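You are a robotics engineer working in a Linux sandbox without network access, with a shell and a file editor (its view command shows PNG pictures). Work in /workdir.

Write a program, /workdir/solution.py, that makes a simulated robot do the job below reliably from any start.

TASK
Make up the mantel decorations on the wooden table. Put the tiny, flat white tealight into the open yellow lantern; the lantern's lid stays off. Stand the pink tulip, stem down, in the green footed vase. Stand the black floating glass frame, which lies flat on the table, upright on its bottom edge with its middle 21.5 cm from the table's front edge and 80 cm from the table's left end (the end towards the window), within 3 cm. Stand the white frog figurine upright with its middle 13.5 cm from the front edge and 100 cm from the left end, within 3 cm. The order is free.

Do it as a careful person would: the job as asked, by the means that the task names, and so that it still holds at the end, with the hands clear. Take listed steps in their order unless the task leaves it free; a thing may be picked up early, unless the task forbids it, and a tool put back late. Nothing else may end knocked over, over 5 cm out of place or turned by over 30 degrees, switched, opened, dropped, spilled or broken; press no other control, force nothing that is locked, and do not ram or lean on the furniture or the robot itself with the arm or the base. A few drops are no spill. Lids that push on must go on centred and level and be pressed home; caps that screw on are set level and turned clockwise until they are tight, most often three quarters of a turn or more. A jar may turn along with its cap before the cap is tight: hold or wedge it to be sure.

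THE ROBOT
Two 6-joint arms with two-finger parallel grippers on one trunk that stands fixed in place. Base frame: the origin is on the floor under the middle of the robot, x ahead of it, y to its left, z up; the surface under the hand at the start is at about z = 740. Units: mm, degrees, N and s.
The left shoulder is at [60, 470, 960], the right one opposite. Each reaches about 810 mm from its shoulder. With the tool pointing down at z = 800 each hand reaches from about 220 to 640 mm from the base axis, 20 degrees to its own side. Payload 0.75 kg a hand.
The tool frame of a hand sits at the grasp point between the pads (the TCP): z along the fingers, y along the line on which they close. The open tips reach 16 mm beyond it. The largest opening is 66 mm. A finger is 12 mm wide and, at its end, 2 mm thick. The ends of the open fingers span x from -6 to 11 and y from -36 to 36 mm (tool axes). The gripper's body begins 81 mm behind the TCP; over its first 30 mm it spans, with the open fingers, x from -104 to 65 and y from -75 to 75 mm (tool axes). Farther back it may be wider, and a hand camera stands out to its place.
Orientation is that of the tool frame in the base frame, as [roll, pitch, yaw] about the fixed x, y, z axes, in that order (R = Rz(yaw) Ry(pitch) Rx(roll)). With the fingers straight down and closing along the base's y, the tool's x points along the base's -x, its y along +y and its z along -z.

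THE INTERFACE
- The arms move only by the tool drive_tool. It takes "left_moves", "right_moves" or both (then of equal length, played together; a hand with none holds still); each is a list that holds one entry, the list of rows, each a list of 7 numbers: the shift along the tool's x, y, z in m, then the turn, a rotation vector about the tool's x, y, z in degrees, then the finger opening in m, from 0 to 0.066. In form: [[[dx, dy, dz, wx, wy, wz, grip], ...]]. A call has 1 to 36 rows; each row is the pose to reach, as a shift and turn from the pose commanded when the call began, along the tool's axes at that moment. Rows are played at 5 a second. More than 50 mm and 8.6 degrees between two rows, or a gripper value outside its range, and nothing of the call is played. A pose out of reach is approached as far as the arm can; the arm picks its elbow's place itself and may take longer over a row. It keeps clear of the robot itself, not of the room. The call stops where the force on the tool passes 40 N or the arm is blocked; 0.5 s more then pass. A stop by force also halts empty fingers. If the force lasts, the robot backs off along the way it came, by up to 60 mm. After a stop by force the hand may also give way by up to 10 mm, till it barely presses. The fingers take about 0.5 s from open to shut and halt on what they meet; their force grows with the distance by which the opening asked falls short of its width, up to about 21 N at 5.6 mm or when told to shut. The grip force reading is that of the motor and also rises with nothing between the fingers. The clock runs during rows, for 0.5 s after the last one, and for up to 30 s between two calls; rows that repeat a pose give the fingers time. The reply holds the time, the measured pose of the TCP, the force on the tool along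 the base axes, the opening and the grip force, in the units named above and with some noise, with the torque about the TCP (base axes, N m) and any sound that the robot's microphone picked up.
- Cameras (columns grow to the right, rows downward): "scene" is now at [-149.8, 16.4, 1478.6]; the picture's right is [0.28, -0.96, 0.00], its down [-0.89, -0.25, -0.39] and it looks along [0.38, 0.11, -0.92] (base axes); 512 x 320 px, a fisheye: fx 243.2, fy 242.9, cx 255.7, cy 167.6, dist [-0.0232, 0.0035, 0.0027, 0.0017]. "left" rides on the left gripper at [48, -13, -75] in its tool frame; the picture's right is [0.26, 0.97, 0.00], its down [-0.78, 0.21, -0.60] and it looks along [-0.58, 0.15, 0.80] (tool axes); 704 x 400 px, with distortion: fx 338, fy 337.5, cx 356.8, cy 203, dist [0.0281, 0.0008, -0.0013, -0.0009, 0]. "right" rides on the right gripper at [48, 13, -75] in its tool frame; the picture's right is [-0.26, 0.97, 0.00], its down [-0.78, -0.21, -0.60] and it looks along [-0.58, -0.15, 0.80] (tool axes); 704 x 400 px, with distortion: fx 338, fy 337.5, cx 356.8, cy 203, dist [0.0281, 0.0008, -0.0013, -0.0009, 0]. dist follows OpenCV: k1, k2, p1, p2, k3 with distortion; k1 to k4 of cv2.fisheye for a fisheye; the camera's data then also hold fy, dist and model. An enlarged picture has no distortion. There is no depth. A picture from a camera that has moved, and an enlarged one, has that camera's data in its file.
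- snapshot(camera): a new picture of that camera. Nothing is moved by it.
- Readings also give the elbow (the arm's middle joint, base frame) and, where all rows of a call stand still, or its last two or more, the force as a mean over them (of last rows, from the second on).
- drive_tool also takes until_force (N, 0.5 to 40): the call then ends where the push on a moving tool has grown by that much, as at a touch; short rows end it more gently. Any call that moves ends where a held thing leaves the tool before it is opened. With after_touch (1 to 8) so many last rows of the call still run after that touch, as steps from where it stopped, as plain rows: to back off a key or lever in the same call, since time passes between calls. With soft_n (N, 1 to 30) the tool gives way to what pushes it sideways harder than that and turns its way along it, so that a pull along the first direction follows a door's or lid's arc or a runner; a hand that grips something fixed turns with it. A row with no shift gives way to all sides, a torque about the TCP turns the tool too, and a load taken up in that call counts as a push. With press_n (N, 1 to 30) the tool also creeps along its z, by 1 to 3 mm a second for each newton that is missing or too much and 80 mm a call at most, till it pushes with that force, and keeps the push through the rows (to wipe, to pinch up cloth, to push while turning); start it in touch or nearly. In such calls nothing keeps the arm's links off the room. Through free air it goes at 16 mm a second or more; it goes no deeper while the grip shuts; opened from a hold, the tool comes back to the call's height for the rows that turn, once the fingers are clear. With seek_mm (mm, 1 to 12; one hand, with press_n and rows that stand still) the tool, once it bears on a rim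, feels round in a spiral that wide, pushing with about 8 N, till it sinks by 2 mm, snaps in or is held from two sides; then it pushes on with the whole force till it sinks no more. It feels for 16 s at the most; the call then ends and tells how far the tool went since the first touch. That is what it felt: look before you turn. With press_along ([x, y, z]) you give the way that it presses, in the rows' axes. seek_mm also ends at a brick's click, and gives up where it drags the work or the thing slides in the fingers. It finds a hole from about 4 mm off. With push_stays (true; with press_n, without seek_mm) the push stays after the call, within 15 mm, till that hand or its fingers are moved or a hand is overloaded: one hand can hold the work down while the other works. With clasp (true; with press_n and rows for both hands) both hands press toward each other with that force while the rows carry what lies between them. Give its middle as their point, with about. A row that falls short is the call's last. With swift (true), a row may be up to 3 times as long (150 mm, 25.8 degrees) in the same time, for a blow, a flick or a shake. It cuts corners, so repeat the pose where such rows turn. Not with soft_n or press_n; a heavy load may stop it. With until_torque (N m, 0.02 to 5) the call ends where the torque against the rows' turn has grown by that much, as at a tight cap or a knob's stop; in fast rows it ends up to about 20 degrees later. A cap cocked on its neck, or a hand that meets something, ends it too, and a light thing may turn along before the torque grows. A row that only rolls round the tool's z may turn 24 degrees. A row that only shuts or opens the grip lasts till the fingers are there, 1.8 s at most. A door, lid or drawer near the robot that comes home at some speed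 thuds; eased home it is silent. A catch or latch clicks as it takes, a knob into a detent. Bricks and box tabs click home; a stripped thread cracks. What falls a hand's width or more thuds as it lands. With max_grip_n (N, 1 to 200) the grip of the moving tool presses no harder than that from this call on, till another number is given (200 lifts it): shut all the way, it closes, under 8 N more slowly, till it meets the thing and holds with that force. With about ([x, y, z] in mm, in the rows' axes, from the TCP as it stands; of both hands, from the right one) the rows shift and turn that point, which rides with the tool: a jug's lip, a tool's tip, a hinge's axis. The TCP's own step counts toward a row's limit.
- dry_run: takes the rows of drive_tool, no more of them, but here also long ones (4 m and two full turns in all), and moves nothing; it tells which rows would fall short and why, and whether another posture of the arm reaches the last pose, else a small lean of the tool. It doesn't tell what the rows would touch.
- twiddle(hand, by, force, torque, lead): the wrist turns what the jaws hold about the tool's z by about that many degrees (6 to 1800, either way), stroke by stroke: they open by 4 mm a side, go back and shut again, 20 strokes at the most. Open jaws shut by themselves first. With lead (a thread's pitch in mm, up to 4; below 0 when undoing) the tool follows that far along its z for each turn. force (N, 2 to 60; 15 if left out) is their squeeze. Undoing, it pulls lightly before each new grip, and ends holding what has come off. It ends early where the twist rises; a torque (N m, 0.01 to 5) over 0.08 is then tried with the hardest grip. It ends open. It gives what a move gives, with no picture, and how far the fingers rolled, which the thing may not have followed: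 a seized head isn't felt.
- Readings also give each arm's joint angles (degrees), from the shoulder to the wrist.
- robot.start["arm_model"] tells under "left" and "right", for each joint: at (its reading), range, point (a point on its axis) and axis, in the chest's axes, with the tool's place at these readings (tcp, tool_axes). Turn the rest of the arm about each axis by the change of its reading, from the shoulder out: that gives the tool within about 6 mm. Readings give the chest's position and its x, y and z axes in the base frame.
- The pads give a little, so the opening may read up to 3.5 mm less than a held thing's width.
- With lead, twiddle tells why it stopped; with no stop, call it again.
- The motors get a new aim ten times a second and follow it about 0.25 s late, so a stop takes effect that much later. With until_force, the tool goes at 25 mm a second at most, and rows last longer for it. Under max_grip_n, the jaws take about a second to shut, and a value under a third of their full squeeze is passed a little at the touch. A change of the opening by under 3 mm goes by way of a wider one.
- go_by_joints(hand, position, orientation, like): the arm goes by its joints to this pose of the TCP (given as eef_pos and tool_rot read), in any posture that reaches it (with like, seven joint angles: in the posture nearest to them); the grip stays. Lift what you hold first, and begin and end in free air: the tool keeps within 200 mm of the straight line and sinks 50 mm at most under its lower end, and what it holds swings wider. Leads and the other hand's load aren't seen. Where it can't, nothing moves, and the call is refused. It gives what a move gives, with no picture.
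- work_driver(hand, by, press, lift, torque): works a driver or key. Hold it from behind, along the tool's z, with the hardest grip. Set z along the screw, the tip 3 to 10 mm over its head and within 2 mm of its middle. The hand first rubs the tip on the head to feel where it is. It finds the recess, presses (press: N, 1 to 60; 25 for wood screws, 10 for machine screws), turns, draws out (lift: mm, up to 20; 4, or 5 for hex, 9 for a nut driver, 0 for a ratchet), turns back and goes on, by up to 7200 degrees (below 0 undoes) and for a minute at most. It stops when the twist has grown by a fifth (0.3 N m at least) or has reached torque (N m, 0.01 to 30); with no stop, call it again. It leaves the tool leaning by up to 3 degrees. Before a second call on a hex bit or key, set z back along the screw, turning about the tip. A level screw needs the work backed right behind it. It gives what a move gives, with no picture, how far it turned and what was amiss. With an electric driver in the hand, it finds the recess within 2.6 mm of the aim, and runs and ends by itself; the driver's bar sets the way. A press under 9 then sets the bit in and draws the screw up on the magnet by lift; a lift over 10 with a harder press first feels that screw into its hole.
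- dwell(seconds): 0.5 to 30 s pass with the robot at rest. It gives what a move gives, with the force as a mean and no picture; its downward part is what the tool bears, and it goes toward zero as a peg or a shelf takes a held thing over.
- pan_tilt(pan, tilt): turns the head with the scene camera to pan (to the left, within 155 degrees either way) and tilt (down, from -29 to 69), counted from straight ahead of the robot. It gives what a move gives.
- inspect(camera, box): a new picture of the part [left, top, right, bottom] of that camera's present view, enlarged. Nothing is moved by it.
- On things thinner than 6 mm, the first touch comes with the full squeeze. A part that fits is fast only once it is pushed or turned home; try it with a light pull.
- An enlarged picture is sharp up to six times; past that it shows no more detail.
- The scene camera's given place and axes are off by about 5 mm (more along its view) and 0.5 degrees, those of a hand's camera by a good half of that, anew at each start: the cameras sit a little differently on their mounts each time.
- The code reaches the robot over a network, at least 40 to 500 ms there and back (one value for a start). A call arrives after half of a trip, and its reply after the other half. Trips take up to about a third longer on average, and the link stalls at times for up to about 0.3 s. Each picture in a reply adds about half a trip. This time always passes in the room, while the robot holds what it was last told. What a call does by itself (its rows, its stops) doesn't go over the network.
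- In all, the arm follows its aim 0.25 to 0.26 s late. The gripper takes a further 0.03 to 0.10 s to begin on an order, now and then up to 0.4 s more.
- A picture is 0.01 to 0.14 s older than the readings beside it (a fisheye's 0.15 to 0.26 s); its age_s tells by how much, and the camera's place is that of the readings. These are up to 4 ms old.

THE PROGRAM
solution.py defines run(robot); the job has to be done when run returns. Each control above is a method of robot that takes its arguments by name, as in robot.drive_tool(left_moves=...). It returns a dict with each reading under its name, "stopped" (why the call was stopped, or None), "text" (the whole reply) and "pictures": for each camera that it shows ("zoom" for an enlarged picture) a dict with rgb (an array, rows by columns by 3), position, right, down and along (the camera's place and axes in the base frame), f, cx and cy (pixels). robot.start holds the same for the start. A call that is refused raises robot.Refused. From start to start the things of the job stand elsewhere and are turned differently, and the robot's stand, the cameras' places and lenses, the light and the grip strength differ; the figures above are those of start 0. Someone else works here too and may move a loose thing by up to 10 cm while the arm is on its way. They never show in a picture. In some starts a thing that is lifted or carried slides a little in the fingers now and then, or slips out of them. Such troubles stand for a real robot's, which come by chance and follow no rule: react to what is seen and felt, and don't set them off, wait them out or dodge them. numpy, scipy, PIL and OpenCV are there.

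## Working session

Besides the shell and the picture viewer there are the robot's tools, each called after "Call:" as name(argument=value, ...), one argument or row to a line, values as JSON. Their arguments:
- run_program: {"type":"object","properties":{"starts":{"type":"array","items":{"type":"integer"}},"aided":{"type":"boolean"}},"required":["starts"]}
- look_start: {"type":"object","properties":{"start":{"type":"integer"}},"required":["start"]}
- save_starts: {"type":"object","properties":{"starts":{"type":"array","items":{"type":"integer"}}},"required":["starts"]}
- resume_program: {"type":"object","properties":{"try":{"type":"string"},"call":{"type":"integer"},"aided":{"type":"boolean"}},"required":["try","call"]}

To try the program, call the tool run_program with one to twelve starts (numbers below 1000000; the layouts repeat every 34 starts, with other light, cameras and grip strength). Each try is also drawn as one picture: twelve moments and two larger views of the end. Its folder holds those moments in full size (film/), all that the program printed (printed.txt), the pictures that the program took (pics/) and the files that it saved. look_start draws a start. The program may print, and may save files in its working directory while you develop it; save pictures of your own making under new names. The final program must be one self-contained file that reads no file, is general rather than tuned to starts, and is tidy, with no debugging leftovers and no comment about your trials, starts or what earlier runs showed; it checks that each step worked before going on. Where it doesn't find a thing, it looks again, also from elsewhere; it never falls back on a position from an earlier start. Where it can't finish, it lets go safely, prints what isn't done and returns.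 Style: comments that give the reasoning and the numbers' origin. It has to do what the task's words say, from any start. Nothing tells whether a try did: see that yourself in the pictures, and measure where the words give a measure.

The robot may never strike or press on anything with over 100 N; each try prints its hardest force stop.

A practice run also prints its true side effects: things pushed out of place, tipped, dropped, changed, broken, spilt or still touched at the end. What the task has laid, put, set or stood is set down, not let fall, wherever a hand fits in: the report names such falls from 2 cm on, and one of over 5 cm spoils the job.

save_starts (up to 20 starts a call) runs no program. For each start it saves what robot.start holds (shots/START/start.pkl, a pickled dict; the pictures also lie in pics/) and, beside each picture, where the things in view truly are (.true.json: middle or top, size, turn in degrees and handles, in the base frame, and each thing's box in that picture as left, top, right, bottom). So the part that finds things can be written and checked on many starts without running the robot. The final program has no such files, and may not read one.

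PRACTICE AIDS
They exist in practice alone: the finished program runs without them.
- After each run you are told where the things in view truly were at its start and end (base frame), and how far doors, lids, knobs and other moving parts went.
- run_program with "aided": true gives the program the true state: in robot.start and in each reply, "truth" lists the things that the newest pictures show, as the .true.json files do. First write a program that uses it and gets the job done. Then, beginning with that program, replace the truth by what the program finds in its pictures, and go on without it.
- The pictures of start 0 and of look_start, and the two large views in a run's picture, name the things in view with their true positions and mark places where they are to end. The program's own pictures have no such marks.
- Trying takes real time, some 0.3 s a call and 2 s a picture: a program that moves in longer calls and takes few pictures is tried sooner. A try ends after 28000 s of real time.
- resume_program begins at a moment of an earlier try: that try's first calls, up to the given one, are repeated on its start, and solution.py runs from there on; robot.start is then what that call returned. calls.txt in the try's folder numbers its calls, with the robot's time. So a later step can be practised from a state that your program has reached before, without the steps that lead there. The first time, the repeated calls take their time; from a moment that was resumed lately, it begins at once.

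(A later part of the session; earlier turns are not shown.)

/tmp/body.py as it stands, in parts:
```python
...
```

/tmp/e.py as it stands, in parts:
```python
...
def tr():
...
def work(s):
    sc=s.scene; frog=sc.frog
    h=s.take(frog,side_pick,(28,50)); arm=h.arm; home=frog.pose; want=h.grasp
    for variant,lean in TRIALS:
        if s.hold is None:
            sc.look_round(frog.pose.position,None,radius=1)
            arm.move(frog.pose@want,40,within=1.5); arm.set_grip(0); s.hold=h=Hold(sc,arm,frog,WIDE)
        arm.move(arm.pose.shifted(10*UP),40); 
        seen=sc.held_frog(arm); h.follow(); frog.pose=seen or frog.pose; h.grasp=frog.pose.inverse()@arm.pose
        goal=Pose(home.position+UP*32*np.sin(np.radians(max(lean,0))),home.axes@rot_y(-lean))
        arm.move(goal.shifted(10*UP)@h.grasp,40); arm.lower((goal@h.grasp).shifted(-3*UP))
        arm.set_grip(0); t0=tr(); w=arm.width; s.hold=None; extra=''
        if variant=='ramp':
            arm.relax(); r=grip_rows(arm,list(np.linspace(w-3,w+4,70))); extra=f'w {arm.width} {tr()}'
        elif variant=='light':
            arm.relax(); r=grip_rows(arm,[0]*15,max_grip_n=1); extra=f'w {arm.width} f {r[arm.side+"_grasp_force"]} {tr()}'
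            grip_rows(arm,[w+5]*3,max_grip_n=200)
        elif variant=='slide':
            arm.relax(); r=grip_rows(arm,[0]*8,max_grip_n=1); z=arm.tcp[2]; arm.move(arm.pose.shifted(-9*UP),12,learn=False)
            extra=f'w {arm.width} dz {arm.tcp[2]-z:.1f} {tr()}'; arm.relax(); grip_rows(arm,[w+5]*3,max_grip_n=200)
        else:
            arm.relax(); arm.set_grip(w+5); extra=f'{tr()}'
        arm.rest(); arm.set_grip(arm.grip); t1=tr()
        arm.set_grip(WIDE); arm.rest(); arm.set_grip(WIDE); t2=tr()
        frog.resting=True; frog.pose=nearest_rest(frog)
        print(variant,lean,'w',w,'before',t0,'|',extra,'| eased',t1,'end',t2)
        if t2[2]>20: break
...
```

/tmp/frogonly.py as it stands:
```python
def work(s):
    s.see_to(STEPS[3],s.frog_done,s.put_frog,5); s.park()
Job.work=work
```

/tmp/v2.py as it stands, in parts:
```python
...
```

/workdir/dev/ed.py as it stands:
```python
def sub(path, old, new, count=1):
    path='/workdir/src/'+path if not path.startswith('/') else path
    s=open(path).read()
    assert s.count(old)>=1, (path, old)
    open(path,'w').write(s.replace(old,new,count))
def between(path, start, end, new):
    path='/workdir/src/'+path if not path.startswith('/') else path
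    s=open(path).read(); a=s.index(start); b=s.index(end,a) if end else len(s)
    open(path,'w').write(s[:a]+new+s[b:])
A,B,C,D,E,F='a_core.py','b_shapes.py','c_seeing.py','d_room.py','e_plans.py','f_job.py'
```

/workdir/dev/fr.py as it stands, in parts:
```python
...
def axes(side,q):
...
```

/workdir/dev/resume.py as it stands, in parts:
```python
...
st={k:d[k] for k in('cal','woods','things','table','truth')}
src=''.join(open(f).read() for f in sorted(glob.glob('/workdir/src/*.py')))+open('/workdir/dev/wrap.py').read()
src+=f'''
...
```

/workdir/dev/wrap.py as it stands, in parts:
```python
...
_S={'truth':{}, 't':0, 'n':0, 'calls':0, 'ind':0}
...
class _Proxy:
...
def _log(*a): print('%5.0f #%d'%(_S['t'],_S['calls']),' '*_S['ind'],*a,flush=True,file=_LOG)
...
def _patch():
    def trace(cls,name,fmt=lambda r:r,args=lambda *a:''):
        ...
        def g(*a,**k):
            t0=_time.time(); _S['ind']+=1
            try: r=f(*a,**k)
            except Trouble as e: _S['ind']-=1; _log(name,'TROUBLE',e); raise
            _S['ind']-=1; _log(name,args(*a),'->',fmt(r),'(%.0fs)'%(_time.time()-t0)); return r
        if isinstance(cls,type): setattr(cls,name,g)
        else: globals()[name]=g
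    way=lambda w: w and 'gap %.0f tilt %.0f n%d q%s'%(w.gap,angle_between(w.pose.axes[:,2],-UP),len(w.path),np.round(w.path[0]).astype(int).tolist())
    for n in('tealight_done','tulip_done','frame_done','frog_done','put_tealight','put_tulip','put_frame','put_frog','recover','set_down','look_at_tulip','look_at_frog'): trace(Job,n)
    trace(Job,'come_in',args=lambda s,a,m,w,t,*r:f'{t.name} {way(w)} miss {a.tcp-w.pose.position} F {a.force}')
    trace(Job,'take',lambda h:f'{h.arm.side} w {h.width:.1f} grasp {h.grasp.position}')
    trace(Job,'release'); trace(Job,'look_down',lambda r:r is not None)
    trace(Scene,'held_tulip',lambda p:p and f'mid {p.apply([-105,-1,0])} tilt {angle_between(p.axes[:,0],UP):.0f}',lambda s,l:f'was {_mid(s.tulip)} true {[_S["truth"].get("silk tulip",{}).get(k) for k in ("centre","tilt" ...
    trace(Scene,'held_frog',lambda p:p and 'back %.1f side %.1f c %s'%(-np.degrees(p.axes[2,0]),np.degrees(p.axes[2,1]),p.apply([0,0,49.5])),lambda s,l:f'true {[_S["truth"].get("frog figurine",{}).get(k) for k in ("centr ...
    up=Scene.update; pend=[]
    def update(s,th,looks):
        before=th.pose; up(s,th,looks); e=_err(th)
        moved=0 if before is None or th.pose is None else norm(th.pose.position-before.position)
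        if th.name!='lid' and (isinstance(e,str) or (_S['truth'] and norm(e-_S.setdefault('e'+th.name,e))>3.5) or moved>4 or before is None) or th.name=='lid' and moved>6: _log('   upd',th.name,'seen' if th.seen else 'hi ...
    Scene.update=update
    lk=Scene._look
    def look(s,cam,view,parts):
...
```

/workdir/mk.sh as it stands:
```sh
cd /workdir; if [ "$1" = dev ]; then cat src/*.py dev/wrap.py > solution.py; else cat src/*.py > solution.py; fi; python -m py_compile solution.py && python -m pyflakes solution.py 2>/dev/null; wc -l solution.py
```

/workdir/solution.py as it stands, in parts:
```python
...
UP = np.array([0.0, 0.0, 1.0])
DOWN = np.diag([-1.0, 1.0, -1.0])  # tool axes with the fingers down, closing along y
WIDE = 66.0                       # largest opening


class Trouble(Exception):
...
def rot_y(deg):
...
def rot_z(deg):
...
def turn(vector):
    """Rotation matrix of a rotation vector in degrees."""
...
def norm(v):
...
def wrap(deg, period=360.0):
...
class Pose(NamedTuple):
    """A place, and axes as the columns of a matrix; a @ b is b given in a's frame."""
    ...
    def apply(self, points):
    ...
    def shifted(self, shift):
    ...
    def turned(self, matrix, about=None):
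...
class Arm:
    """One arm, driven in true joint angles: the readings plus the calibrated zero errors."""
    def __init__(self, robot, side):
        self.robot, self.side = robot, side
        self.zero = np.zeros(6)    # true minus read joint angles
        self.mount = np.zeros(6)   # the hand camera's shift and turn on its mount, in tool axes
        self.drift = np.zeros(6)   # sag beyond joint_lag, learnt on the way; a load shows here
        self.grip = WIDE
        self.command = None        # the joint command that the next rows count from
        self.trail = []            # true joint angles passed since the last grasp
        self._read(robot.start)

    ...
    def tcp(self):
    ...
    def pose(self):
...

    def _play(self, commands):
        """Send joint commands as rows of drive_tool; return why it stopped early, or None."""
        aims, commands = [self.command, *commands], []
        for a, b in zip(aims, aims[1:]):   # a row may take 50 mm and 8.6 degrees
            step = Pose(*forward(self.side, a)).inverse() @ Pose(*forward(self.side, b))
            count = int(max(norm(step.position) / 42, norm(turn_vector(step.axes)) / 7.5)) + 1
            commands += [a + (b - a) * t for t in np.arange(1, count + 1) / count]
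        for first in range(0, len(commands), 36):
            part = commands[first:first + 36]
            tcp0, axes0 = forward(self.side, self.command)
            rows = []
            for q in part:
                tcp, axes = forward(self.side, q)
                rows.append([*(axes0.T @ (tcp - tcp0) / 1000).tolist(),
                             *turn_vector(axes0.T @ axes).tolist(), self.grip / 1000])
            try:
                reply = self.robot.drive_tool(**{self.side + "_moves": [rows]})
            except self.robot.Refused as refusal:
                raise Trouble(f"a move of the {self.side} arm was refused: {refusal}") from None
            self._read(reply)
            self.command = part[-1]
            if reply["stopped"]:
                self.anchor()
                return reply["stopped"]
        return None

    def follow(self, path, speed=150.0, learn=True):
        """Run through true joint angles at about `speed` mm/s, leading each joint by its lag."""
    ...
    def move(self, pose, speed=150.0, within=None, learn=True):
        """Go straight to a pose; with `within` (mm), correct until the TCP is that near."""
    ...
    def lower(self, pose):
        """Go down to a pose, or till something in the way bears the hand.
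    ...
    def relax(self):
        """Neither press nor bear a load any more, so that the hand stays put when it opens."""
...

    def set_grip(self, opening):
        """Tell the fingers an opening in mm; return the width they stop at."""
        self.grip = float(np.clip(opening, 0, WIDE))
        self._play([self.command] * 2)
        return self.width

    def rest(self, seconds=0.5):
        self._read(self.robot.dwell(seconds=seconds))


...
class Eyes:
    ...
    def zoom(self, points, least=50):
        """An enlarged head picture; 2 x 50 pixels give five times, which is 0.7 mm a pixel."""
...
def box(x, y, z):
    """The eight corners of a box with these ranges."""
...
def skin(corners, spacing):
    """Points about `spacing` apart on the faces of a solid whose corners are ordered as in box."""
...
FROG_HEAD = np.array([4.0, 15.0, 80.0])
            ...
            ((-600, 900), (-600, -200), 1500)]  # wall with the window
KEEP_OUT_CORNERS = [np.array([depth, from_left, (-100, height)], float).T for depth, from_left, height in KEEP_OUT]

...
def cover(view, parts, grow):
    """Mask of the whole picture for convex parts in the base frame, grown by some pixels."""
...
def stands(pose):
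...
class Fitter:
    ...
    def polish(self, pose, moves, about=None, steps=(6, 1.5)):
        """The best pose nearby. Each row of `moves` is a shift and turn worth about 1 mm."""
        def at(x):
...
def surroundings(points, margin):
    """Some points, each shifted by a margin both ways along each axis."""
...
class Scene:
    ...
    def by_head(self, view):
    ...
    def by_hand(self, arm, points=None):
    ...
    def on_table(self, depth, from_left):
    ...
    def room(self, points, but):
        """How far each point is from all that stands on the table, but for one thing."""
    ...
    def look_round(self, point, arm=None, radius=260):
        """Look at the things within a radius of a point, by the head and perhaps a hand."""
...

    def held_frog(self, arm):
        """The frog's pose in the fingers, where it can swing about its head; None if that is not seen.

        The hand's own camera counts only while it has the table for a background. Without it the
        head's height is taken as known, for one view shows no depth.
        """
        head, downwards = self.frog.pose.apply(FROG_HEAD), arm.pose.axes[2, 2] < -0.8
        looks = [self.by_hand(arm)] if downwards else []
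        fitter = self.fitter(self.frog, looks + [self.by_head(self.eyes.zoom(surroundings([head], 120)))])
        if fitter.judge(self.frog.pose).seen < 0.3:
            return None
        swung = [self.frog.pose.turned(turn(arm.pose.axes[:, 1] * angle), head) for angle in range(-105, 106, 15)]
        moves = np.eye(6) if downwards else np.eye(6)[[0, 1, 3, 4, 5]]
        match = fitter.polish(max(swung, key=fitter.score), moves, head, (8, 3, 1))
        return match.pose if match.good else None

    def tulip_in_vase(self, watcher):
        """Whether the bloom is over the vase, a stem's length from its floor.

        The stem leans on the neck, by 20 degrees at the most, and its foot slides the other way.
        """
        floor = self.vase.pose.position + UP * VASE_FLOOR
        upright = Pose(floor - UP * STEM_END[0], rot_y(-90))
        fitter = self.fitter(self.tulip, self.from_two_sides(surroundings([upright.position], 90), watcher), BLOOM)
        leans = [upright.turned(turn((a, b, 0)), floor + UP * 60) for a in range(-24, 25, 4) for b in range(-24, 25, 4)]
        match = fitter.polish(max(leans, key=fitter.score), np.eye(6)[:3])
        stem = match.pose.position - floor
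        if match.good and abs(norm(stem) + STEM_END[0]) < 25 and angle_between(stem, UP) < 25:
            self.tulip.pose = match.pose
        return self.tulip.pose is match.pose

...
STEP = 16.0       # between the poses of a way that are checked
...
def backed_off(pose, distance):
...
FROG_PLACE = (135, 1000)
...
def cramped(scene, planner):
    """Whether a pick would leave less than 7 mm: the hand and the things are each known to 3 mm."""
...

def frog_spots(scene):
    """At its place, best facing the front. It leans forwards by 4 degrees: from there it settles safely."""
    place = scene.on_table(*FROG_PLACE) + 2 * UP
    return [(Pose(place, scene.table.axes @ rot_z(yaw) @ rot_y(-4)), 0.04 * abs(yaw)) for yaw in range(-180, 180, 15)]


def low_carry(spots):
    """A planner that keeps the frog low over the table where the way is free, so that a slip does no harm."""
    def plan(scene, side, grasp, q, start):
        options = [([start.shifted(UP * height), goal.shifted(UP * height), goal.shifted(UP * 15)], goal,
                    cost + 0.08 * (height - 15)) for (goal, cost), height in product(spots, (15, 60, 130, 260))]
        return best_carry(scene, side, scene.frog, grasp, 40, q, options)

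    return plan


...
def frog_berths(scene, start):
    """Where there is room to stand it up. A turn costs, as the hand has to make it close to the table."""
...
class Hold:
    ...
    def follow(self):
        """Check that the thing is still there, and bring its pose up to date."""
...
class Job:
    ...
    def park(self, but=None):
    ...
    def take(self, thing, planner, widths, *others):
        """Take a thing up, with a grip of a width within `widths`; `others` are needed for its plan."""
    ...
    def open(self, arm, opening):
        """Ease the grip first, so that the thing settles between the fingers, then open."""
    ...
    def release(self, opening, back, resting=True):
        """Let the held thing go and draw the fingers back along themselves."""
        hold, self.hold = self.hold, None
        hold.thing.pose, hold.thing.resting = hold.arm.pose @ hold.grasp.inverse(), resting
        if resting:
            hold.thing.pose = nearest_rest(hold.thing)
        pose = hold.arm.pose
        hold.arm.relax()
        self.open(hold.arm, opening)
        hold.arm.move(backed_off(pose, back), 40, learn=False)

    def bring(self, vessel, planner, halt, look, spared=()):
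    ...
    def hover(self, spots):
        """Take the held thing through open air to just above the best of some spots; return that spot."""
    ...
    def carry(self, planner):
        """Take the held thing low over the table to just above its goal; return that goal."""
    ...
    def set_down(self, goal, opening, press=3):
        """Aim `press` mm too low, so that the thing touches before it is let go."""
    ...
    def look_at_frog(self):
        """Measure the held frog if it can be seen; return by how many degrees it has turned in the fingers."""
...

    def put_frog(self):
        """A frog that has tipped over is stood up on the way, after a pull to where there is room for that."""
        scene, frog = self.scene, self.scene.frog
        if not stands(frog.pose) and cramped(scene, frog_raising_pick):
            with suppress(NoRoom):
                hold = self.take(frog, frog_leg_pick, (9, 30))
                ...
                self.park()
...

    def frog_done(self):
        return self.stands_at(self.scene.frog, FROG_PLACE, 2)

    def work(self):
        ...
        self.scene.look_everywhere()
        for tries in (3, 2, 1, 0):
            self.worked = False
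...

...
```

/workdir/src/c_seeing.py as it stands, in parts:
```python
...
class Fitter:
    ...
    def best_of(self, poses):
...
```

View /workdir/pics/v.png

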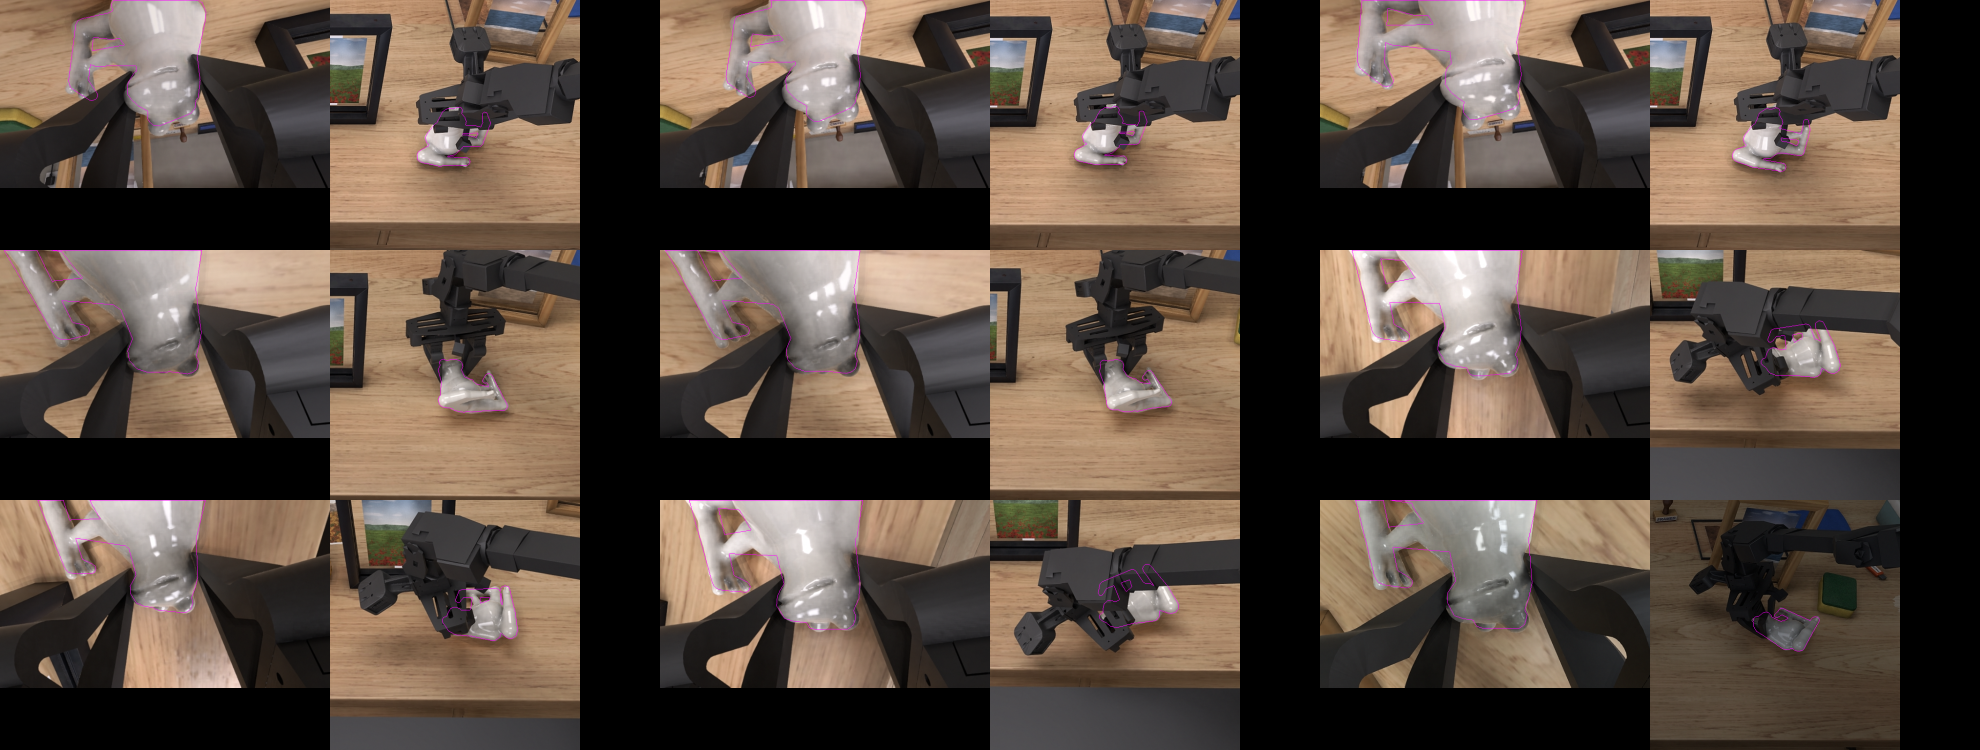

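```bash
cd /workdir && python - <<'E'
exec(open('dev/ed.py').read())
between(C,"    def held_frog(self, arm):","    def tulip_in_vase(self, watcher):",'''    def held_frog(self, arm):
        """The frog's pose in the fingers, where it can swing about its head; None if that is not seen."""
        head = self.frog.pose.apply(FROG_HEAD)
        fitter = self.fitter(self.frog, [self.by_hand(arm), self.by_head(self.eyes.zoom(surroundings([head], 120)))])
        for view, maps in fitter.sources:   # before the wall or the things at the back, white tells nothing
            maps["white"][~cover(view, [self.table.apply(CLEAR_TOP)], 0) & (maps["white"] > 0)] = 0
        swung = [self.frog.pose.turned(turn(arm.pose.axes[:, 1] * angle), head) for angle in range(-105, 106, 15)]
        match = fitter.polish(fitter.best_of(swung), np.eye(6), head, (8, 4, 2, 1))
        return match.pose if match.good and norm(match.pose.apply(FROG_HEAD) - head) < 18 else None

''')
sub(B,"KEEP_OUT_CORNERS =","CLEAR_TOP = skin(box((0, 330), (-1750, 0), (0, 0)), 60)   # the front of the table, from its front left corner\nKEEP_OUT_CORNERS =")
s=open('/tmp/exp1.py').read()
s=s.replace("seen=sc.held_frog(arm); h.follow();","h.follow(); seen=sc.held_frog(arm);").replace("shifted(-3*UP)","shifted(-6*UP)").replace("np.linspace(w-3,w+4,70)","np.linspace(w-1,w+5,36)")
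s=s.replace("arm.move(goal.shifted(10*UP)@h.grasp,40);","arm.move(goal.shifted(10*UP)@h.grasp,40); ta=tr();").replace("'before',t0","'air',ta,'before',t0")
s=s.replace("sc.look_round(frog.pose.position,None,radius=1)","sc.look_round(frog.pose.position,arm,radius=1)")
open('/tmp/exp1.py','w').write(s)
E
(cat /tmp/exp1.py; echo "TRIALS=[('ramp',4),('ramp',8),('ramp',12),('ramp',16),('slide',8),('slide',14),('light',8),('light',14),('plain',4),('plain',8)]") > /tmp/e.py; python dev/resume.py 022_start117 223 /tmp/e.py && python -m py_compile solution.py
```

```text
(no output)
```

Call:
resume_program(
  try="022_start117",
  call=223,
  aided=true,
)

```text
start 117: the program ran to its end; ended at 603 s after 50 calls; force stops 0; side effects: white frog tipped; picture: runs/032_start117/film.png
truly, at the start (base frame, mm): tealight middle [338.0, 351.0, 748.0], turned 172.0 degrees; ceramic lantern middle [455.0, 124.0, 848.0], turned -105.0 degrees; silk tulip middle [466.0, 259.0, 751.0], turned -90.0 degrees; footed vase middle [511.0, 446.0, 828.0], turned -110.0 degrees; floating frame middle [454.0, -180.0, 755.0], turned 90.0 degrees; framing table top [625.0, -150.0, 740.0], turned -90.0 degrees; frog figurine middle [519.0, -491.0, 790.0], turned -90.0 degrees; glazed poppy photo middle [453.0, -180.0, 756.0], turned 90.0 degrees; floating frame pane middle [453.0, -180.0, 754.0], turned 90.0 degrees
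truly, at the end (base frame, mm): ceramic lantern middle [455.0, 124.0, 848.0], turned -105.0 degrees; silk tulip middle [505.0, 466.0, 896.0], turned -139.0 degrees; footed vase middle [511.0, 446.0, 828.0], turned -110.0 degrees; floating frame middle [518.0, -51.0, 854.0], turned 90.0 degrees; frog figurine middle [506.0, -206.0, 776.0], turned -55.0 degrees; glazed poppy photo middle [517.0, -51.0, 853.0], turned 90.0 degrees; floating frame pane middle [519.0, -51.0, 853.0], turned 90.0 degrees; top rail middle [518.0, -51.0, 957.0], turned 90.0 degrees; floating frame middle [680.0, -400.0, 854.0], turned 78.0 degrees; glazed beach photo middle [680.0, -400.0, 853.0], turned 78.0 degrees; top rail middle [680.0, -400.0, 957.0], turned 78.0 degrees; sponge middle [630.0, -580.0, 756.0]; autumn print middle [670.0, 100.0, 741.0]; right framing table drawer middle [653.0, -558.0, 611.0], slid to 0.0 (shut 0.0, open 685.0); glazed desert photo middle [830.0, -422.0, 742.0], turned 0.0 degrees
truly, parts that move: right framing table drawer slides from 0 (shut) to 685 (open) mm: 0 at the start, 0 to 0 on the way, 0 at the end
ramp 4 w 36.5 air ([428.0, -255.0, 806.0], -87.0, 2) before ([429.0, -254.0, 790.0], -86.0, 2) | w 40.7 ([430.0, -253.0, 790.0], -88.0, 0) | eased ([430.0, -253.0, 790.0], -88.0, 0) end ([430.0, -253.0, 790.0], -88.0, 0)
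ramp 8 w 36.6 air ([425.0, -254.0, 807.0], -87.0, 7) before ([427.0, -253.0, 792.0], -87.0, 6) | w 41.6 ([506.0, -206.0, 776.0], -55.0, 98) | eased ([506.0, -206.0, 776.0], -55.0, 98) end ([506.0, -206.0, 776.0], -55.0, 98)
Not done: putting the tealight into the lantern; the tulip into the vase; the frame upright at its place; the frog at its place.
```

```bash
cd /workdir && (cat /tmp/exp1.py; echo "TRIALS=[('plain',0),('plain',-2),('slide',8),('slide',12),('slide',16),('light',8),('light',14),('plain',4),('plain',8)]") > /tmp/e.py; python dev/resume.py 022_start117 223 /tmp/e.py && python -m py_compile solution.py
```

```text
(no output)
```

Call:
resume_program(
  try="022_start117",
  call=223,
  aided=true,
)

```text
start 117: the program ran to its end; ended at 669 s after 96 calls; force stops 0; side effects: white frog tipped; picture: runs/033_start117/film.png
truly, at the start (base frame, mm): tealight middle [338.0, 351.0, 748.0], turned 172.0 degrees; ceramic lantern middle [455.0, 124.0, 848.0], turned -105.0 degrees; silk tulip middle [466.0, 259.0, 751.0], turned -90.0 degrees; footed vase middle [511.0, 446.0, 828.0], turned -110.0 degrees; floating frame middle [454.0, -180.0, 755.0], turned 90.0 degrees; framing table top [625.0, -150.0, 740.0], turned -90.0 degrees; frog figurine middle [519.0, -491.0, 790.0], turned -90.0 degrees; glazed poppy photo middle [453.0, -180.0, 756.0], turned 90.0 degrees; floating frame pane middle [453.0, -180.0, 754.0], turned 90.0 degrees
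truly, at the end (base frame, mm): ceramic lantern middle [455.0, 124.0, 848.0], turned -105.0 degrees; silk tulip middle [505.0, 466.0, 896.0], turned -139.0 degrees; footed vase middle [511.0, 446.0, 828.0], turned -110.0 degrees; floating frame middle [518.0, -51.0, 854.0], turned 90.0 degrees; frog figurine middle [513.0, -245.0, 772.0], turned -67.0 degrees; glazed poppy photo middle [517.0, -51.0, 853.0], turned 90.0 degrees; floating frame pane middle [519.0, -51.0, 853.0], turned 90.0 degrees; top rail middle [518.0, -51.0, 957.0], turned 90.0 degrees; floating frame middle [680.0, -400.0, 854.0], turned 78.0 degrees; glazed beach photo middle [680.0, -400.0, 853.0], turned 78.0 degrees; top rail middle [680.0, -400.0, 957.0], turned 78.0 degrees; sponge middle [630.0, -580.0, 756.0]; autumn print middle [670.0, 100.0, 741.0]; right framing table drawer middle [653.0, -558.0, 611.0], slid to 0.0 (shut 0.0, open 685.0)
truly, parts that move: right framing table drawer slides from 0 (shut) to 685 (open) mm: 0 at the start, 0 to 0 on the way, 0 at the end
plain 0 w 36.4 air ([432.0, -256.0, 803.0], -87.0, 2) before ([433.0, -254.0, 790.0], -86.0, 2) | ([433.0, -254.0, 790.0], -86.0, 1) | eased ([433.0, -255.0, 790.0], -86.0, 1) end ([432.0, -255.0, 790.0], -86.0, 0)
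plain -2 w 36.6 air ([432.0, -258.0, 801.0], -87.0, 5) before ([436.0, -255.0, 791.0], -86.0, 6) | ([432.0, -255.0, 790.0], -86.0, 0) | eased ([432.0, -255.0, 790.0], -86.0, 0) end ([432.0, -255.0, 790.0], -86.0, 0)
slide 8 w 36.6 air ([425.0, -253.0, 806.0], -86.0, 5) before ([425.0, -255.0, 791.0], -86.0, 4) | w 37.6 dz -5.0 ([425.0, -255.0, 790.0], -85.0, 1) | eased ([424.0, -254.0, 790.0], -84.0, 0) end ([424.0, -254.0, 790.0], -84.0, 0)
slide 12 w 36.5 air ([419.0, -254.0, 808.0], -87.0, 12) before ([423.0, -253.0, 794.0], -85.0, 11) | w 37.6 dz -4.1 ([427.0, -252.0, 792.0], -84.0, 6) | eased ([436.0, -247.0, 791.0], -84.0, 9) end ([513.0, -245.0, 772.0], -67.0, 90)
Not done: putting the tealight into the lantern; the tulip into the vase; the frame upright at its place; the frog at its place.
```

```bash
cd /workdir && sed -e "s/for tr,steps in .*/for tr,steps in ((1,(8,4,2,1)),):/; s/out+=f.*/out+=f' head in tool {tool.local(p.apply([4,16,83]))} frog axes in tool {(tool.axes.T@p.axes).T.ravel()*57} w {ds[-1][\"arms\"][side][1]}'/" /tmp/hf.py > /tmp/hf2.py && python /tmp/hf2.py | cut -c1-30,55-; grep -h "held\|STOPPED\|come_in frog\|take " runs/022_start114/log.txt | tail -22 | cut -c1-150
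```

```text
031 117 [21, 22] true 2 prior  in tool [-1.1 -0.2  1.6] frog axes in tool [-49.8  -0.3  27.8  -1.3  57.   -1.6 -27.8  -2.1 -49.7] w 36.5
031 117 [39, 40] true 2 prior  in tool [2.4 0.7 1.6] frog axes in tool [-50.3  -0.7  26.9  -1.5  57.   -1.2 -26.8  -1.8 -50.3] w 36.6
031 117 [57, 58] true 7 prior ead in tool [ 5.4  0.9 -0.9] frog axes in tool [-45.1 -13.1  32.3 -12.1  55.4   5.6 -32.7  -2.4 -46.6] w 36.4
030 114 [52, 53] true 89 priorad in tool [-0.5  0.9 -4.5] frog axes in tool [-16.8   5.9  54.2   2.6  56.7  -5.4 -54.4   0.9 -16.9] w 35.8
030 114 [107, 108] true 88 prihead in tool [ 0.5  0.6 -4.4] frog axes in tool [-17.8   6.3  53.8   3.   56.6  -5.7 -54.1   1.1 -18. ] w 35.5
030 114 [165, 166] true 85 prihead in tool [ 6.6  2.5 -8.9] frog axes in tool [-34.1   6.2  45.3   3.2  56.7  -5.3 -45.6  -0.6 -34.3] w 34.9
030 114 [207, 208] true 85 prihead in tool [0.2 2.4 6. ] frog axes in tool [-21.7   6.5  52.3  -1.9  56.4  -7.8 -52.7  -4.7 -21.2] w 39.1
030 114 [268, 269] true 88 prihead in tool [  4.9   2.  -10.7] frog axes in tool [-31.6   7.7  46.8   3.4  56.5  -7.  -47.3  -1.1 -31.7] w 34.7
029 116 [83, 84] true 91 priorad in tool [ 1.8  3.1 -6.9] frog axes in tool [-32.1   4.5  46.9  -0.   56.7  -5.4 -47.1  -3.1 -31.9] w 36.1
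030 114 [114] true 7 prior 4 [ tool [-3.3 -0.2 -2.2] frog axes in tool [-15.6   5.9  54.5  -0.8  56.6  -6.4 -54.8  -2.5 -15.4] w 35.5
029 116 [90] true 1 prior 4 [1tool [-0.1  1.5  2. ] frog axes in tool [-26.    4.2  50.5  -3.7  56.5  -6.6 -50.6  -6.3 -25.5] w 36.1
030 114 [61] true 0 prior 6 [4tool [-9.6 -9.8 -5.7] frog axes in tool [  0.8   9.9  56.1 -54.5  16.6  -2.1 -16.7 -53.6   9.7] w 33.1
  403 #178   take  -> right w 16.3 grasp [  3.4 105.3  19.6] (41s)
  421 #181      held frame in tool [  7.2 103.   20.5] tilt 1 w 16.7 z 957
  455 #200    come_in frog gap 18 tilt 0 n6 q[27, 28, 98, 0, 54, -64] miss [-0.7  0.3 -0.8] F [4.7 1.8 6.2] -> True (15s)
  457 #201   take  -> right w 34.7 grasp [ 5.1 14.9 79.2] (24s)
  461 #202      held frog in tool [20.7  8.6 29.8] tilt 3 w 34.6 z 832
  468 #206      held frog in tool [21.3  9.8 27. ] tilt 5 w 34.1 z 817
  511 #229    come_in frog gap 15 tilt 0 n14 q[39, 54, 60, 0, 66, 22] miss [1.1 1.7 1.6] F [-10.5  -6.5   5. ] -> True (25s)
  513 #230   take  -> right w 36.1 grasp [ 4.5 17.  82.9] (39s)
  516 #231    STOPPED drive_tool stopped in row 12 (right hand): the held thing left the tool; the commanded pose is now the measured one
  517 #232   lay TROUBLE the right arm was stopped: stopped in row 12 (right hand): the held thing left the tool; the commanded pose is now the measur
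  517 #232  put_frog TROUBLE the right arm was stopped: stopped in row 12 (right hand): the held thing left the tool; the commanded pose is now the me
  572 #268    come_in frog gap 18 tilt 30 n14 q[38, 47, 80, -1, 23, 2] miss [ 0.9  0.8 -1.1] F [-15.8 -11.8   5.6] -> True (26s)
  573 #269   take  -> right w 35.8 grasp [ 3.7 15.4 82.5] (38s)
  578 #270    STOPPED drive_tool stopped in row 11 (right hand): the held thing left the tool; the commanded pose is now the measured one
  580 #271   lay TROUBLE the right arm was stopped: stopped in row 11 (right hand): the held thing left the tool; the commanded pose is now the measur
  580 #271  put_frog TROUBLE the right arm was stopped: stopped in row 11 (right hand): the held thing left the tool; the commanded pose is now the me
  652 #324   take TROUBLE no hand has room to take the frog to its place
  652 #324  put_frog TROUBLE no hand has room to take the frog to its place
  652 #356   take TROUBLE no hand has room to take the frog to its place
  652 #356  put_frog TROUBLE no hand has room to take the frog to its place
  767 #392   take TROUBLE no hand has room to take the frog to its place
  767 #392  put_frog TROUBLE no hand has room to take the frog to its place
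```

```bash
cd /workdir && python - <<'E'
exec(open('dev/ed.py').read())
sub(A,"        self.grip = WIDE\n","        self.grip = WIDE\n        self.squeeze = FULL_SQUEEZE\n")
sub(A,"WIDE = 66.0                       # largest opening\n","WIDE = 66.0                       # largest opening\nFULL_SQUEEZE = 200                # as max_grip_n: no limit\n")
sub(A,"    def _play(self, commands):","    def _play(self, commands, **options):")
sub(A,"""self.robot.drive_tool(**{self.side + "_moves": [rows]})""","""self.robot.drive_tool(**{self.side + "_moves": [rows]}, **options)""")
between(A,"    def set_grip(self, opening):","    def rest(self",'''    def set_grip(self, opening, squeeze=FULL_SQUEEZE):
        """Tell the fingers an opening in mm, and a force in N not to pass; return the width they stop at."""
        options = {"max_grip_n": squeeze} if squeeze != self.squeeze else {}
        self.grip, self.squeeze = float(np.clip(opening, 0, WIDE)), squeeze
        self._play([self.command] * (2 if squeeze == FULL_SQUEEZE else 8), **options)
        return self.width

''')
sub(F,"""        pose = hold.arm.pose
        hold.arm.relax()
        self.open(hold.arm, opening)
""","""        pose = hold.arm.pose
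        if not hold.lost:   # opening would knock over what has slipped out
            hold.arm.relax()
            self.open(hold.arm, opening)
""")
between(F,"    def put_frog(self):","    def frog_done(self):",'''    def stand_frog(self, goal):
        """Set the frog down so that it does not rock over backwards as it settles from its forward lean.

        A finger behind its head lets it down gently. Fingers beside the head do not, so they loosen
        to 1 N and slide down the head: that presses it flat, and their friction takes up the swing.
        """
        hold, arm = self.hold, self.hold.arm
        arm.move(goal.shifted(10 * UP) @ hold.grasp, 40)
        hold.follow()
        arm.lower(goal.shifted(-4 * UP) @ hold.grasp)
        if abs(hold.grasp.axes[0, 1]) < 0.45:
            arm.set_grip(0, squeeze=1)
            arm.move(arm.pose.shifted(-9 * UP), 12, learn=False)
        self.release(WIDE, 50)

    def put_frog(self):
        """A frog that has tipped over is stood up on the way, after a pull to where there is room for that."""
        scene, frog = self.scene, self.scene.frog
        if not stands(frog.pose) and cramped(scene, frog_raising_pick):
            with suppress(NoRoom):
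                hold = self.take(frog, frog_leg_pick, (9, 30))
                # It swings about the leg, so that its body is on the table before the hand is down.
                self.set_down(self.carry(low_carry(frog_berths(scene, hold.source))), hold.opening, press=-9)
                self.park()
        if stands(frog.pose):
            self.take(frog, frog_pick, (28, 50))
            goal = self.carry(low_carry(frog_spots(scene)[::2]))
        else:
            arm = self.take(frog, frog_raising_pick, (28, 50)).arm
            arm.move(backed_off(arm.pose, STEP), 40)
            self.look_at_frog()   # it rolls as the fingers close
            goal = self.hover(frog_spots(scene))
        if self.look_at_frog() > 12:   # more is not made good so close to the table
            goal = self.hover(frog_spots(scene))
            self.look_at_frog()
        self.stand_frog(goal)

''')
between(E,"def frog_spots(scene):","def low_carry(spots):",'''def frog_spots(scene):
    """At its place, best facing the front and with room behind it in case it falls.

    It leans forwards by 4 degrees, which is the middle of the range that it settles from.
    """
    place = scene.on_table(*FROG_PLACE) + 2 * UP
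    behind = skin(box((40, 130), (-50, 60), (25, 25)), 25)
    poses = {yaw: Pose(place, scene.table.axes @ rot_z(yaw) @ rot_y(-4)) for yaw in range(-180, 180, 15)}
    return [(pose, 0.04 * abs(yaw) + 0.2 * max(0, 25 - scene.room(pose.apply(behind), scene.frog).min()))
            for yaw, pose in poses.items()]


''')
sub(F,"for tries in (3, 2, 1, 0):","for tries in (4, 3, 2, 0):")
w=open('dev/wrap.py').read()
w=w.replace("'set_down',","'set_down','stand_frog',")
w=w.replace("    trace(Job,'release');","    trace(Job,'release',args=lambda *a:str([_S['truth'].get('frog figurine',{}).get(k) for k in ('centre','tilt')]));\n    sg=Arm.set_grip\n    def set_grip(a,o,squeeze=200):\n        t0=_S['truth'].get('frog figurine',{}); r=sg(a,o,squeeze); t=_S['truth'].get('frog figurine',{})\n        if t and norm(a.tcp-t['centre'])<70 and (o or squeeze<200): _log('   grip %.0f/%d'%(o,squeeze),'frog',t0.get('centre'),t0.get('tilt'),'->',t['centre'],t['tilt'],'z %.1f'%a.tcp[2])\n        return r\n    Arm.set_grip=set_grip\n    1;")
w=w.replace("""lambda p:p and 'back %.1f side %.1f c %s'%(-np.degrees(p.axes[2,0]),np.degrees(p.axes[2,1]),""","""lambda p:p and 'back %.1f side %.1f c %s'%(np.degrees(np.arctan2(-p.axes[2,0],p.axes[2,2])),np.degrees(p.axes[2,1]),""")
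open('dev/wrap.py','w').write(w)
E
python dev/resume.py 022_start114 215 /tmp/frogonly.py && python -m py_compile solution.py && echo ok
```

```text
ok
```

Call:
resume_program(
  try="022_start114",
  call=215,
  aided=true,
)

```text
start 114: the program ran to its end; ended at 604 s after 63 calls; force stops 0; side effects: none; picture: runs/034_start114/film.png
truly, at the start (base frame, mm): tealight middle [375.0, 281.0, 748.0], turned -158.0 degrees; ceramic lantern middle [479.0, 219.0, 848.0], turned -88.0 degrees; silk tulip middle [416.0, 359.0, 751.0], turned -90.0 degrees; footed vase middle [373.0, 510.0, 828.0], turned 14.0 degrees; floating frame middle [404.0, -80.0, 755.0], turned 90.0 degrees; framing table top [575.0, -50.0, 740.0], turned -90.0 degrees; frog figurine middle [439.0, -291.0, 790.0], turned -90.0 degrees; top rail middle [630.0, -300.0, 957.0], turned 78.0 degrees
truly, at the end (base frame, mm): ceramic lantern middle [479.0, 219.0, 848.0], turned -88.0 degrees; silk tulip middle [365.0, 532.0, 898.0], turned -142.0 degrees; footed vase middle [373.0, 510.0, 828.0], turned 14.0 degrees; floating frame middle [467.0, 48.0, 854.0], turned 90.0 degrees; framing table top [575.0, -50.0, 740.0], turned -90.0 degrees; frog figurine middle [386.0, -157.0, 790.0], turned -33.0 degrees
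truly, parts that move: right framing table drawer slides from 0 (shut) to 685 (open) mm: 0 at the start, 0 to 0 on the way, 0 at the end
Not done: putting the tealight into the lantern; the tulip into the vase; the frame upright at its place.
```

```bash
cd /workdir && cut -c1-170 runs/034_start114/log.txt
```

```text
  481 #3  table [243.  848.1] 0.70 true [255. 850.]
  481 #4      upd frog seen err [-0.5  3.1] moved 13 yaw -118
  481 #4  frog_done  -> False (3s)
  509 #16    come_in frog gap 18 tilt 0 n12 q[46, 44, 74, 0, 62, -60] miss [ 0.4 -1.3  0.2] F [3.6 4.4 4.8] -> True (19s)
  510 #17   take  -> right w 21.5 grasp [-24.2  45.6  11.8] (35s)
  517 #18      held frog in tool [ 51.8 -34.6  18.4] tilt 100 w 21.5 z 804
  522 #21        truth frog figurine [422.0, -189.0, 781.0] -> [423.0, -197.0, 772.0] yaw -75.0 tilt 90
  527 #24    release [[423.0, -197.0, 772.0], 90] -> None (7s)
  527 #24   set_down  -> None (9s)
  532 #26       upd frog seen err [-0.6  3.7] moved 31 yaw 91
  553 #38    come_in frog gap 18 tilt 15 n6 q[36, 52, 66, 5, 77, 18] miss [ 0.   0.3 -1.7] F [7.3 3.8 5.2] -> True (23s)
  555 #39   take  -> right w 36.2 grasp [ 6.6 15.5 78.5] (35s)
  556 #40      held frog in tool [ 32.1 -20.9   1.5] tilt 93 w 36.2 z 779
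  556 #42    held_frog true [[427.0, -198.0, 787.0], 92] -> back 91.3 side 4.5 c [ 424.9 -194.4  785.3] (6s)
  556 #42   look_at_frog  -> 2.784293263629216 (6s)
  569 #44      held frog in tool [ 30.5 -16.   -1.6] tilt 9 w 35.7 z 870
  575 #50    held_frog true [[385.0, -155.0, 809.0], 9] -> None (6s)
  575 #50   look_at_frog  -> 0.0 (6s)
  584 #54       grip 0/1 frog [387.0, -155.0, 793.0] 8 -> [385.0, -158.0, 790.0] 2 z 818.8
  586 #55       held frog in tool [ 28.8 -16.1  -7.7] tilt 1 w 36.2 z 817
  589 #57        grip 41/200 frog [386.0, -156.0, 790.0] 1 -> [386.0, -157.0, 790.0] 0 z 817.5
  592 #59        grip 66/200 frog [386.0, -157.0, 790.0] 0 -> [386.0, -157.0, 790.0] 0 z 817.9
  594 #60    release [[386.0, -157.0, 790.0], 0] -> None (8s)
  594 #60   stand_frog  -> None (23s)
  594 #60  put_frog  -> None (161s)
  604 #63      upd frog seen err [1.  8.2] moved 8 yaw 58
  604 #63  frog_done  -> True (11s)
  604 #63  real 180
```

```bash
cd /workdir && V=1 python /tmp/v2.py 034:49 034:50
```

```text
(no output)
```

View /workdir/pics/v.png

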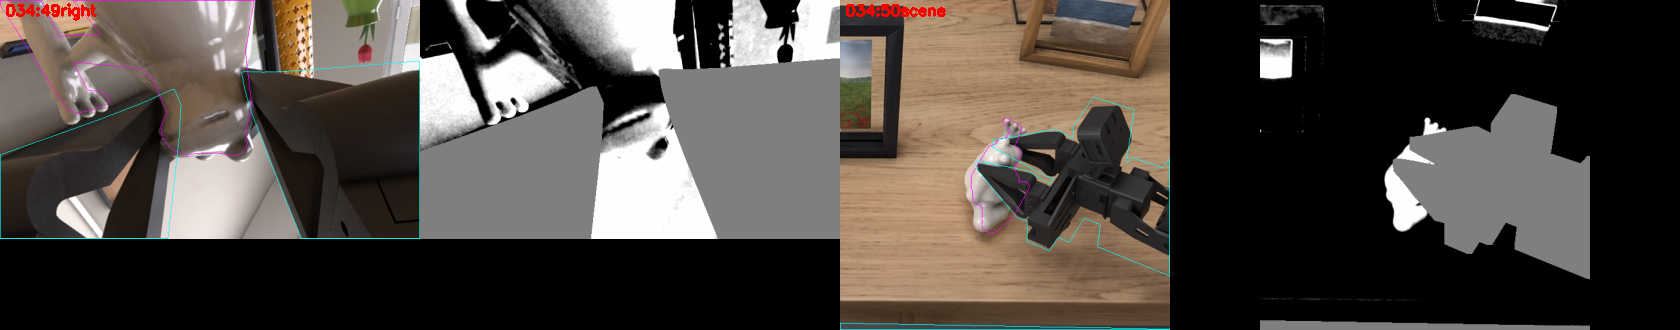

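```bash
cd /workdir && python - <<'E'
exec(open('dev/ed.py').read())
sub(C,"""        for view, maps in fitter.sources:   # before the wall or the things at the back, white tells nothing
            maps["white"][~cover(view, [self.table.apply(CLEAR_TOP)], 0) & (maps["white"] > 0)] = 0
""","""        for view, maps in fitter.sources:   # only against the wood: the wall is white, and the frog's underside is not
            maps["white"] *= cover(view, [self.table.apply(CLEAR_TOP)], 0)
""")
sub(E,"It leans forwards by 4 degrees,","It leans forwards by 3 degrees,")
sub(E,"rot_z(yaw) @ rot_y(-4))","rot_z(yaw) @ rot_y(-3))")
E
sh mk.sh dev; (timeout 560 python dev/mcfrog.py 0 60 > /tmp/mcfrog.txt 2>&1 &) ; timeout 560 python dev/mc.py 0 34 > /tmp/mc.txt 2>&1; tail -12 /tmp/mcfrog.txt | cut -c1-200; tail -40 /tmp/mc.txt | cut -c1-200
```

```text
2270 solution.py
48 L4 x0 305 head [  88. 1251.] y-466 up g18 t0 m34 (0s)
49 L1 x0 205 head [ 196. 1177.] y-400 lying 6 raise g9 t15 18 (2s)
50 L26 x0 305 head [ 107. 1086.] y-458 lying 9 raise g18 t30 18 (1s)
51 L13 x0 255 head [  66. 1171.] y-435 up g18 t0 m34 (0s)
52 L32 x0 205 head [ 241. 1214.] y-503 lying 20 LEG g18 t0 y46 m12 raise g18 t30 18 (11s)
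53 L25 x0 255 head [ 108. 1109.] y-384 lying 11 raise g18 t30 18 (1s)
54 L10 x0 205 head [ 154. 1088.] y-253 up g18 t0 m35 (0s)
55 L32 x0 205 head [ 299. 1139.] y-421 lying 16 LEG g18 t0 y-20 m14 raise g18 t30 15 (10s)
56 L12 x0 255 head [ 230. 1073.] y-217 lying -13 raise g16 t0 5 (2s)
57 L2 x0 305 head [ 124. 1282.] y-497 up g18 t0 m34 (0s)
58 L17 x0 255 head [ 230. 1094.] y-373 lying 10 raise g18 t0 18 (1s)
59 L26 x0 305 head [ 252. 1018.] y-380 lying -2 raise g18 t15 18 (2s)
0 L28 lantern [40. 10.] teal 18 tulip 12 frame 18/16 t0 frog 18/13 t0 (4s)
1 L16 vase [60. 76.] teal 18 tulip stem11 18 frame 18/11 t0 frog 18/14 t0 (11s)
2 L28 tulip [ 18. -42.] teal 18 tulip stem12 18 frame 18/16 t0 frog 18/13 t0 (9s)
3 L27 tealight [ 24. -71.] teal 4 tulip stem7 18 frame 18/14 t20 frog 18/13 t0 (11s)
4 L24 frame [44. -7.] teal 18 tulip 5 frame 18/16 t10 frog 18/12 t0 (6s)
5 L22 frog [-57.  -5.] teal 18 tulip stem7 18 frame 18/16 t0 frog 18/13 t0 (9s)
6 L15 lantern [-42.  46.] teal 18 tulip stem6 18 frame 18/15 t10 frog 18/13 t0 (9s)
7 L32 vase [  9. -53.] teal 11 tulip TROUBLE no hand has room to take the t (6s)
8 L24 tulip [-37.  79.] teal 18 tulip 18 frame 18/16 t0 frog 18/14 t0 (12s)
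9 L14 tealight [ 79. -46.] teal 8 tulip stem7 18 frame 18/16 t0 frog 18/13 t0 (11s)
10 L26 frame [53. 61.] teal 18 tulip stem7 18 frame 18/11 t10 frog 18/15 t0 (14s)
11 L4 frog [-34. -25.] teal 15 tulip stem7 18 frame 18/14 t20 frog 18/13 t0 (11s)
12 L20 lantern [19. 47.] teal 14 tulip stem4 18 frame 18/16 t0 frog 18/13 t0 (10s)
13 L30 vase [ 21. -52.] teal 15 tulip stem7 18 frame 18/16 t0 frog 18/13 t0 (11s)
14 L5 tulip [ 38. -75.] teal 15 tulip 18 frame 18/16 t10 frog 18/14 t0 (7s)
15 L31 tealight [-95.  26.] teal 15 tulip stem6 17 frame 18/14 t0 frog 18/14 t0 (11s)
16 L18 frame [51. 34.] teal 18 tulip 12 frame 18/16 t10 frog 18/14 t0 (5s)
17 L25 frog [ 21. -37.] teal 18 tulip stem4 18 frame 18/16 t0 frog 18/13 t0 (9s)
18 L30 lantern [-72. -31.] teal 15 tulip stem4 18 frame 18/15 t10 frog 18/13 t0 (9s)
19 L20 vase [-7. 43.] teal 14 tulip stem5 18 frame 18/16 t10 frog 18/13 t0 (10s)
20 L30 tulip [-7. 58.] teal 15 tulip stem12 18 frame 18/16 t0 frog 18/13 t0 (18s)
21 L10 tealight [-11. -44.] teal 18 tulip stem11 18 frame 18/16 t0 frog 18/14 t0 (9s)
22 L26 frame [67. 42.] teal 18 tulip stem7 18 frame 18/14 t20 frog 18/15 t0 (11s)
23 L1 frog [32. 34.] teal 15 tulip stem14 18 frame 18/16 t0 frog 18/13 t0 (13s)
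24 L13 lantern [-63. -32.] teal 18 tulip stem7 18 frame 18/15 t10 frog 18/13 t0 (9s)
25 L17 vase [13. 61.] teal 18 tulip stem14 18 frame 18/16 t0 frog 18/13 t0 (8s)
26 L29 tulip [ 35. -49.] teal 15 tulip stem16 18 frame 18/15 t10 frog 18/13 t0 (10s)
27 L0 tealight [43. 41.] teal 15 tulip stem14 18 frame 18/11 t0 frog 18/14 t0 (11s)
28 L22 frame [ 59. -14.] teal 18 tulip stem7 18 frame 18/16 t10 frog 18/12 t0 (9s)
29 L31 frog [63.  8.] teal 15 tulip stem6 17 frame 18/3 t0 frog 18/14 t0 (12s)
30 L3 lantern [63. 41.] teal 15 tulip stem7 18 frame 18/16 t0 frog 18/13 t0 (9s)
31 L18 vase [-32. -60.] teal TROUBLE no hand has room to take the t (1s)
32 L29 tulip [ 23. -52.] teal 15 tulip stem18 18 frame 18/15 t10 frog 18/13 t0 (11s)
33 L29 tealight [ 46. -30.] teal 10 tulip stem7 18 frame 18/15 t10 frog 18/13 t0 (8s)
```

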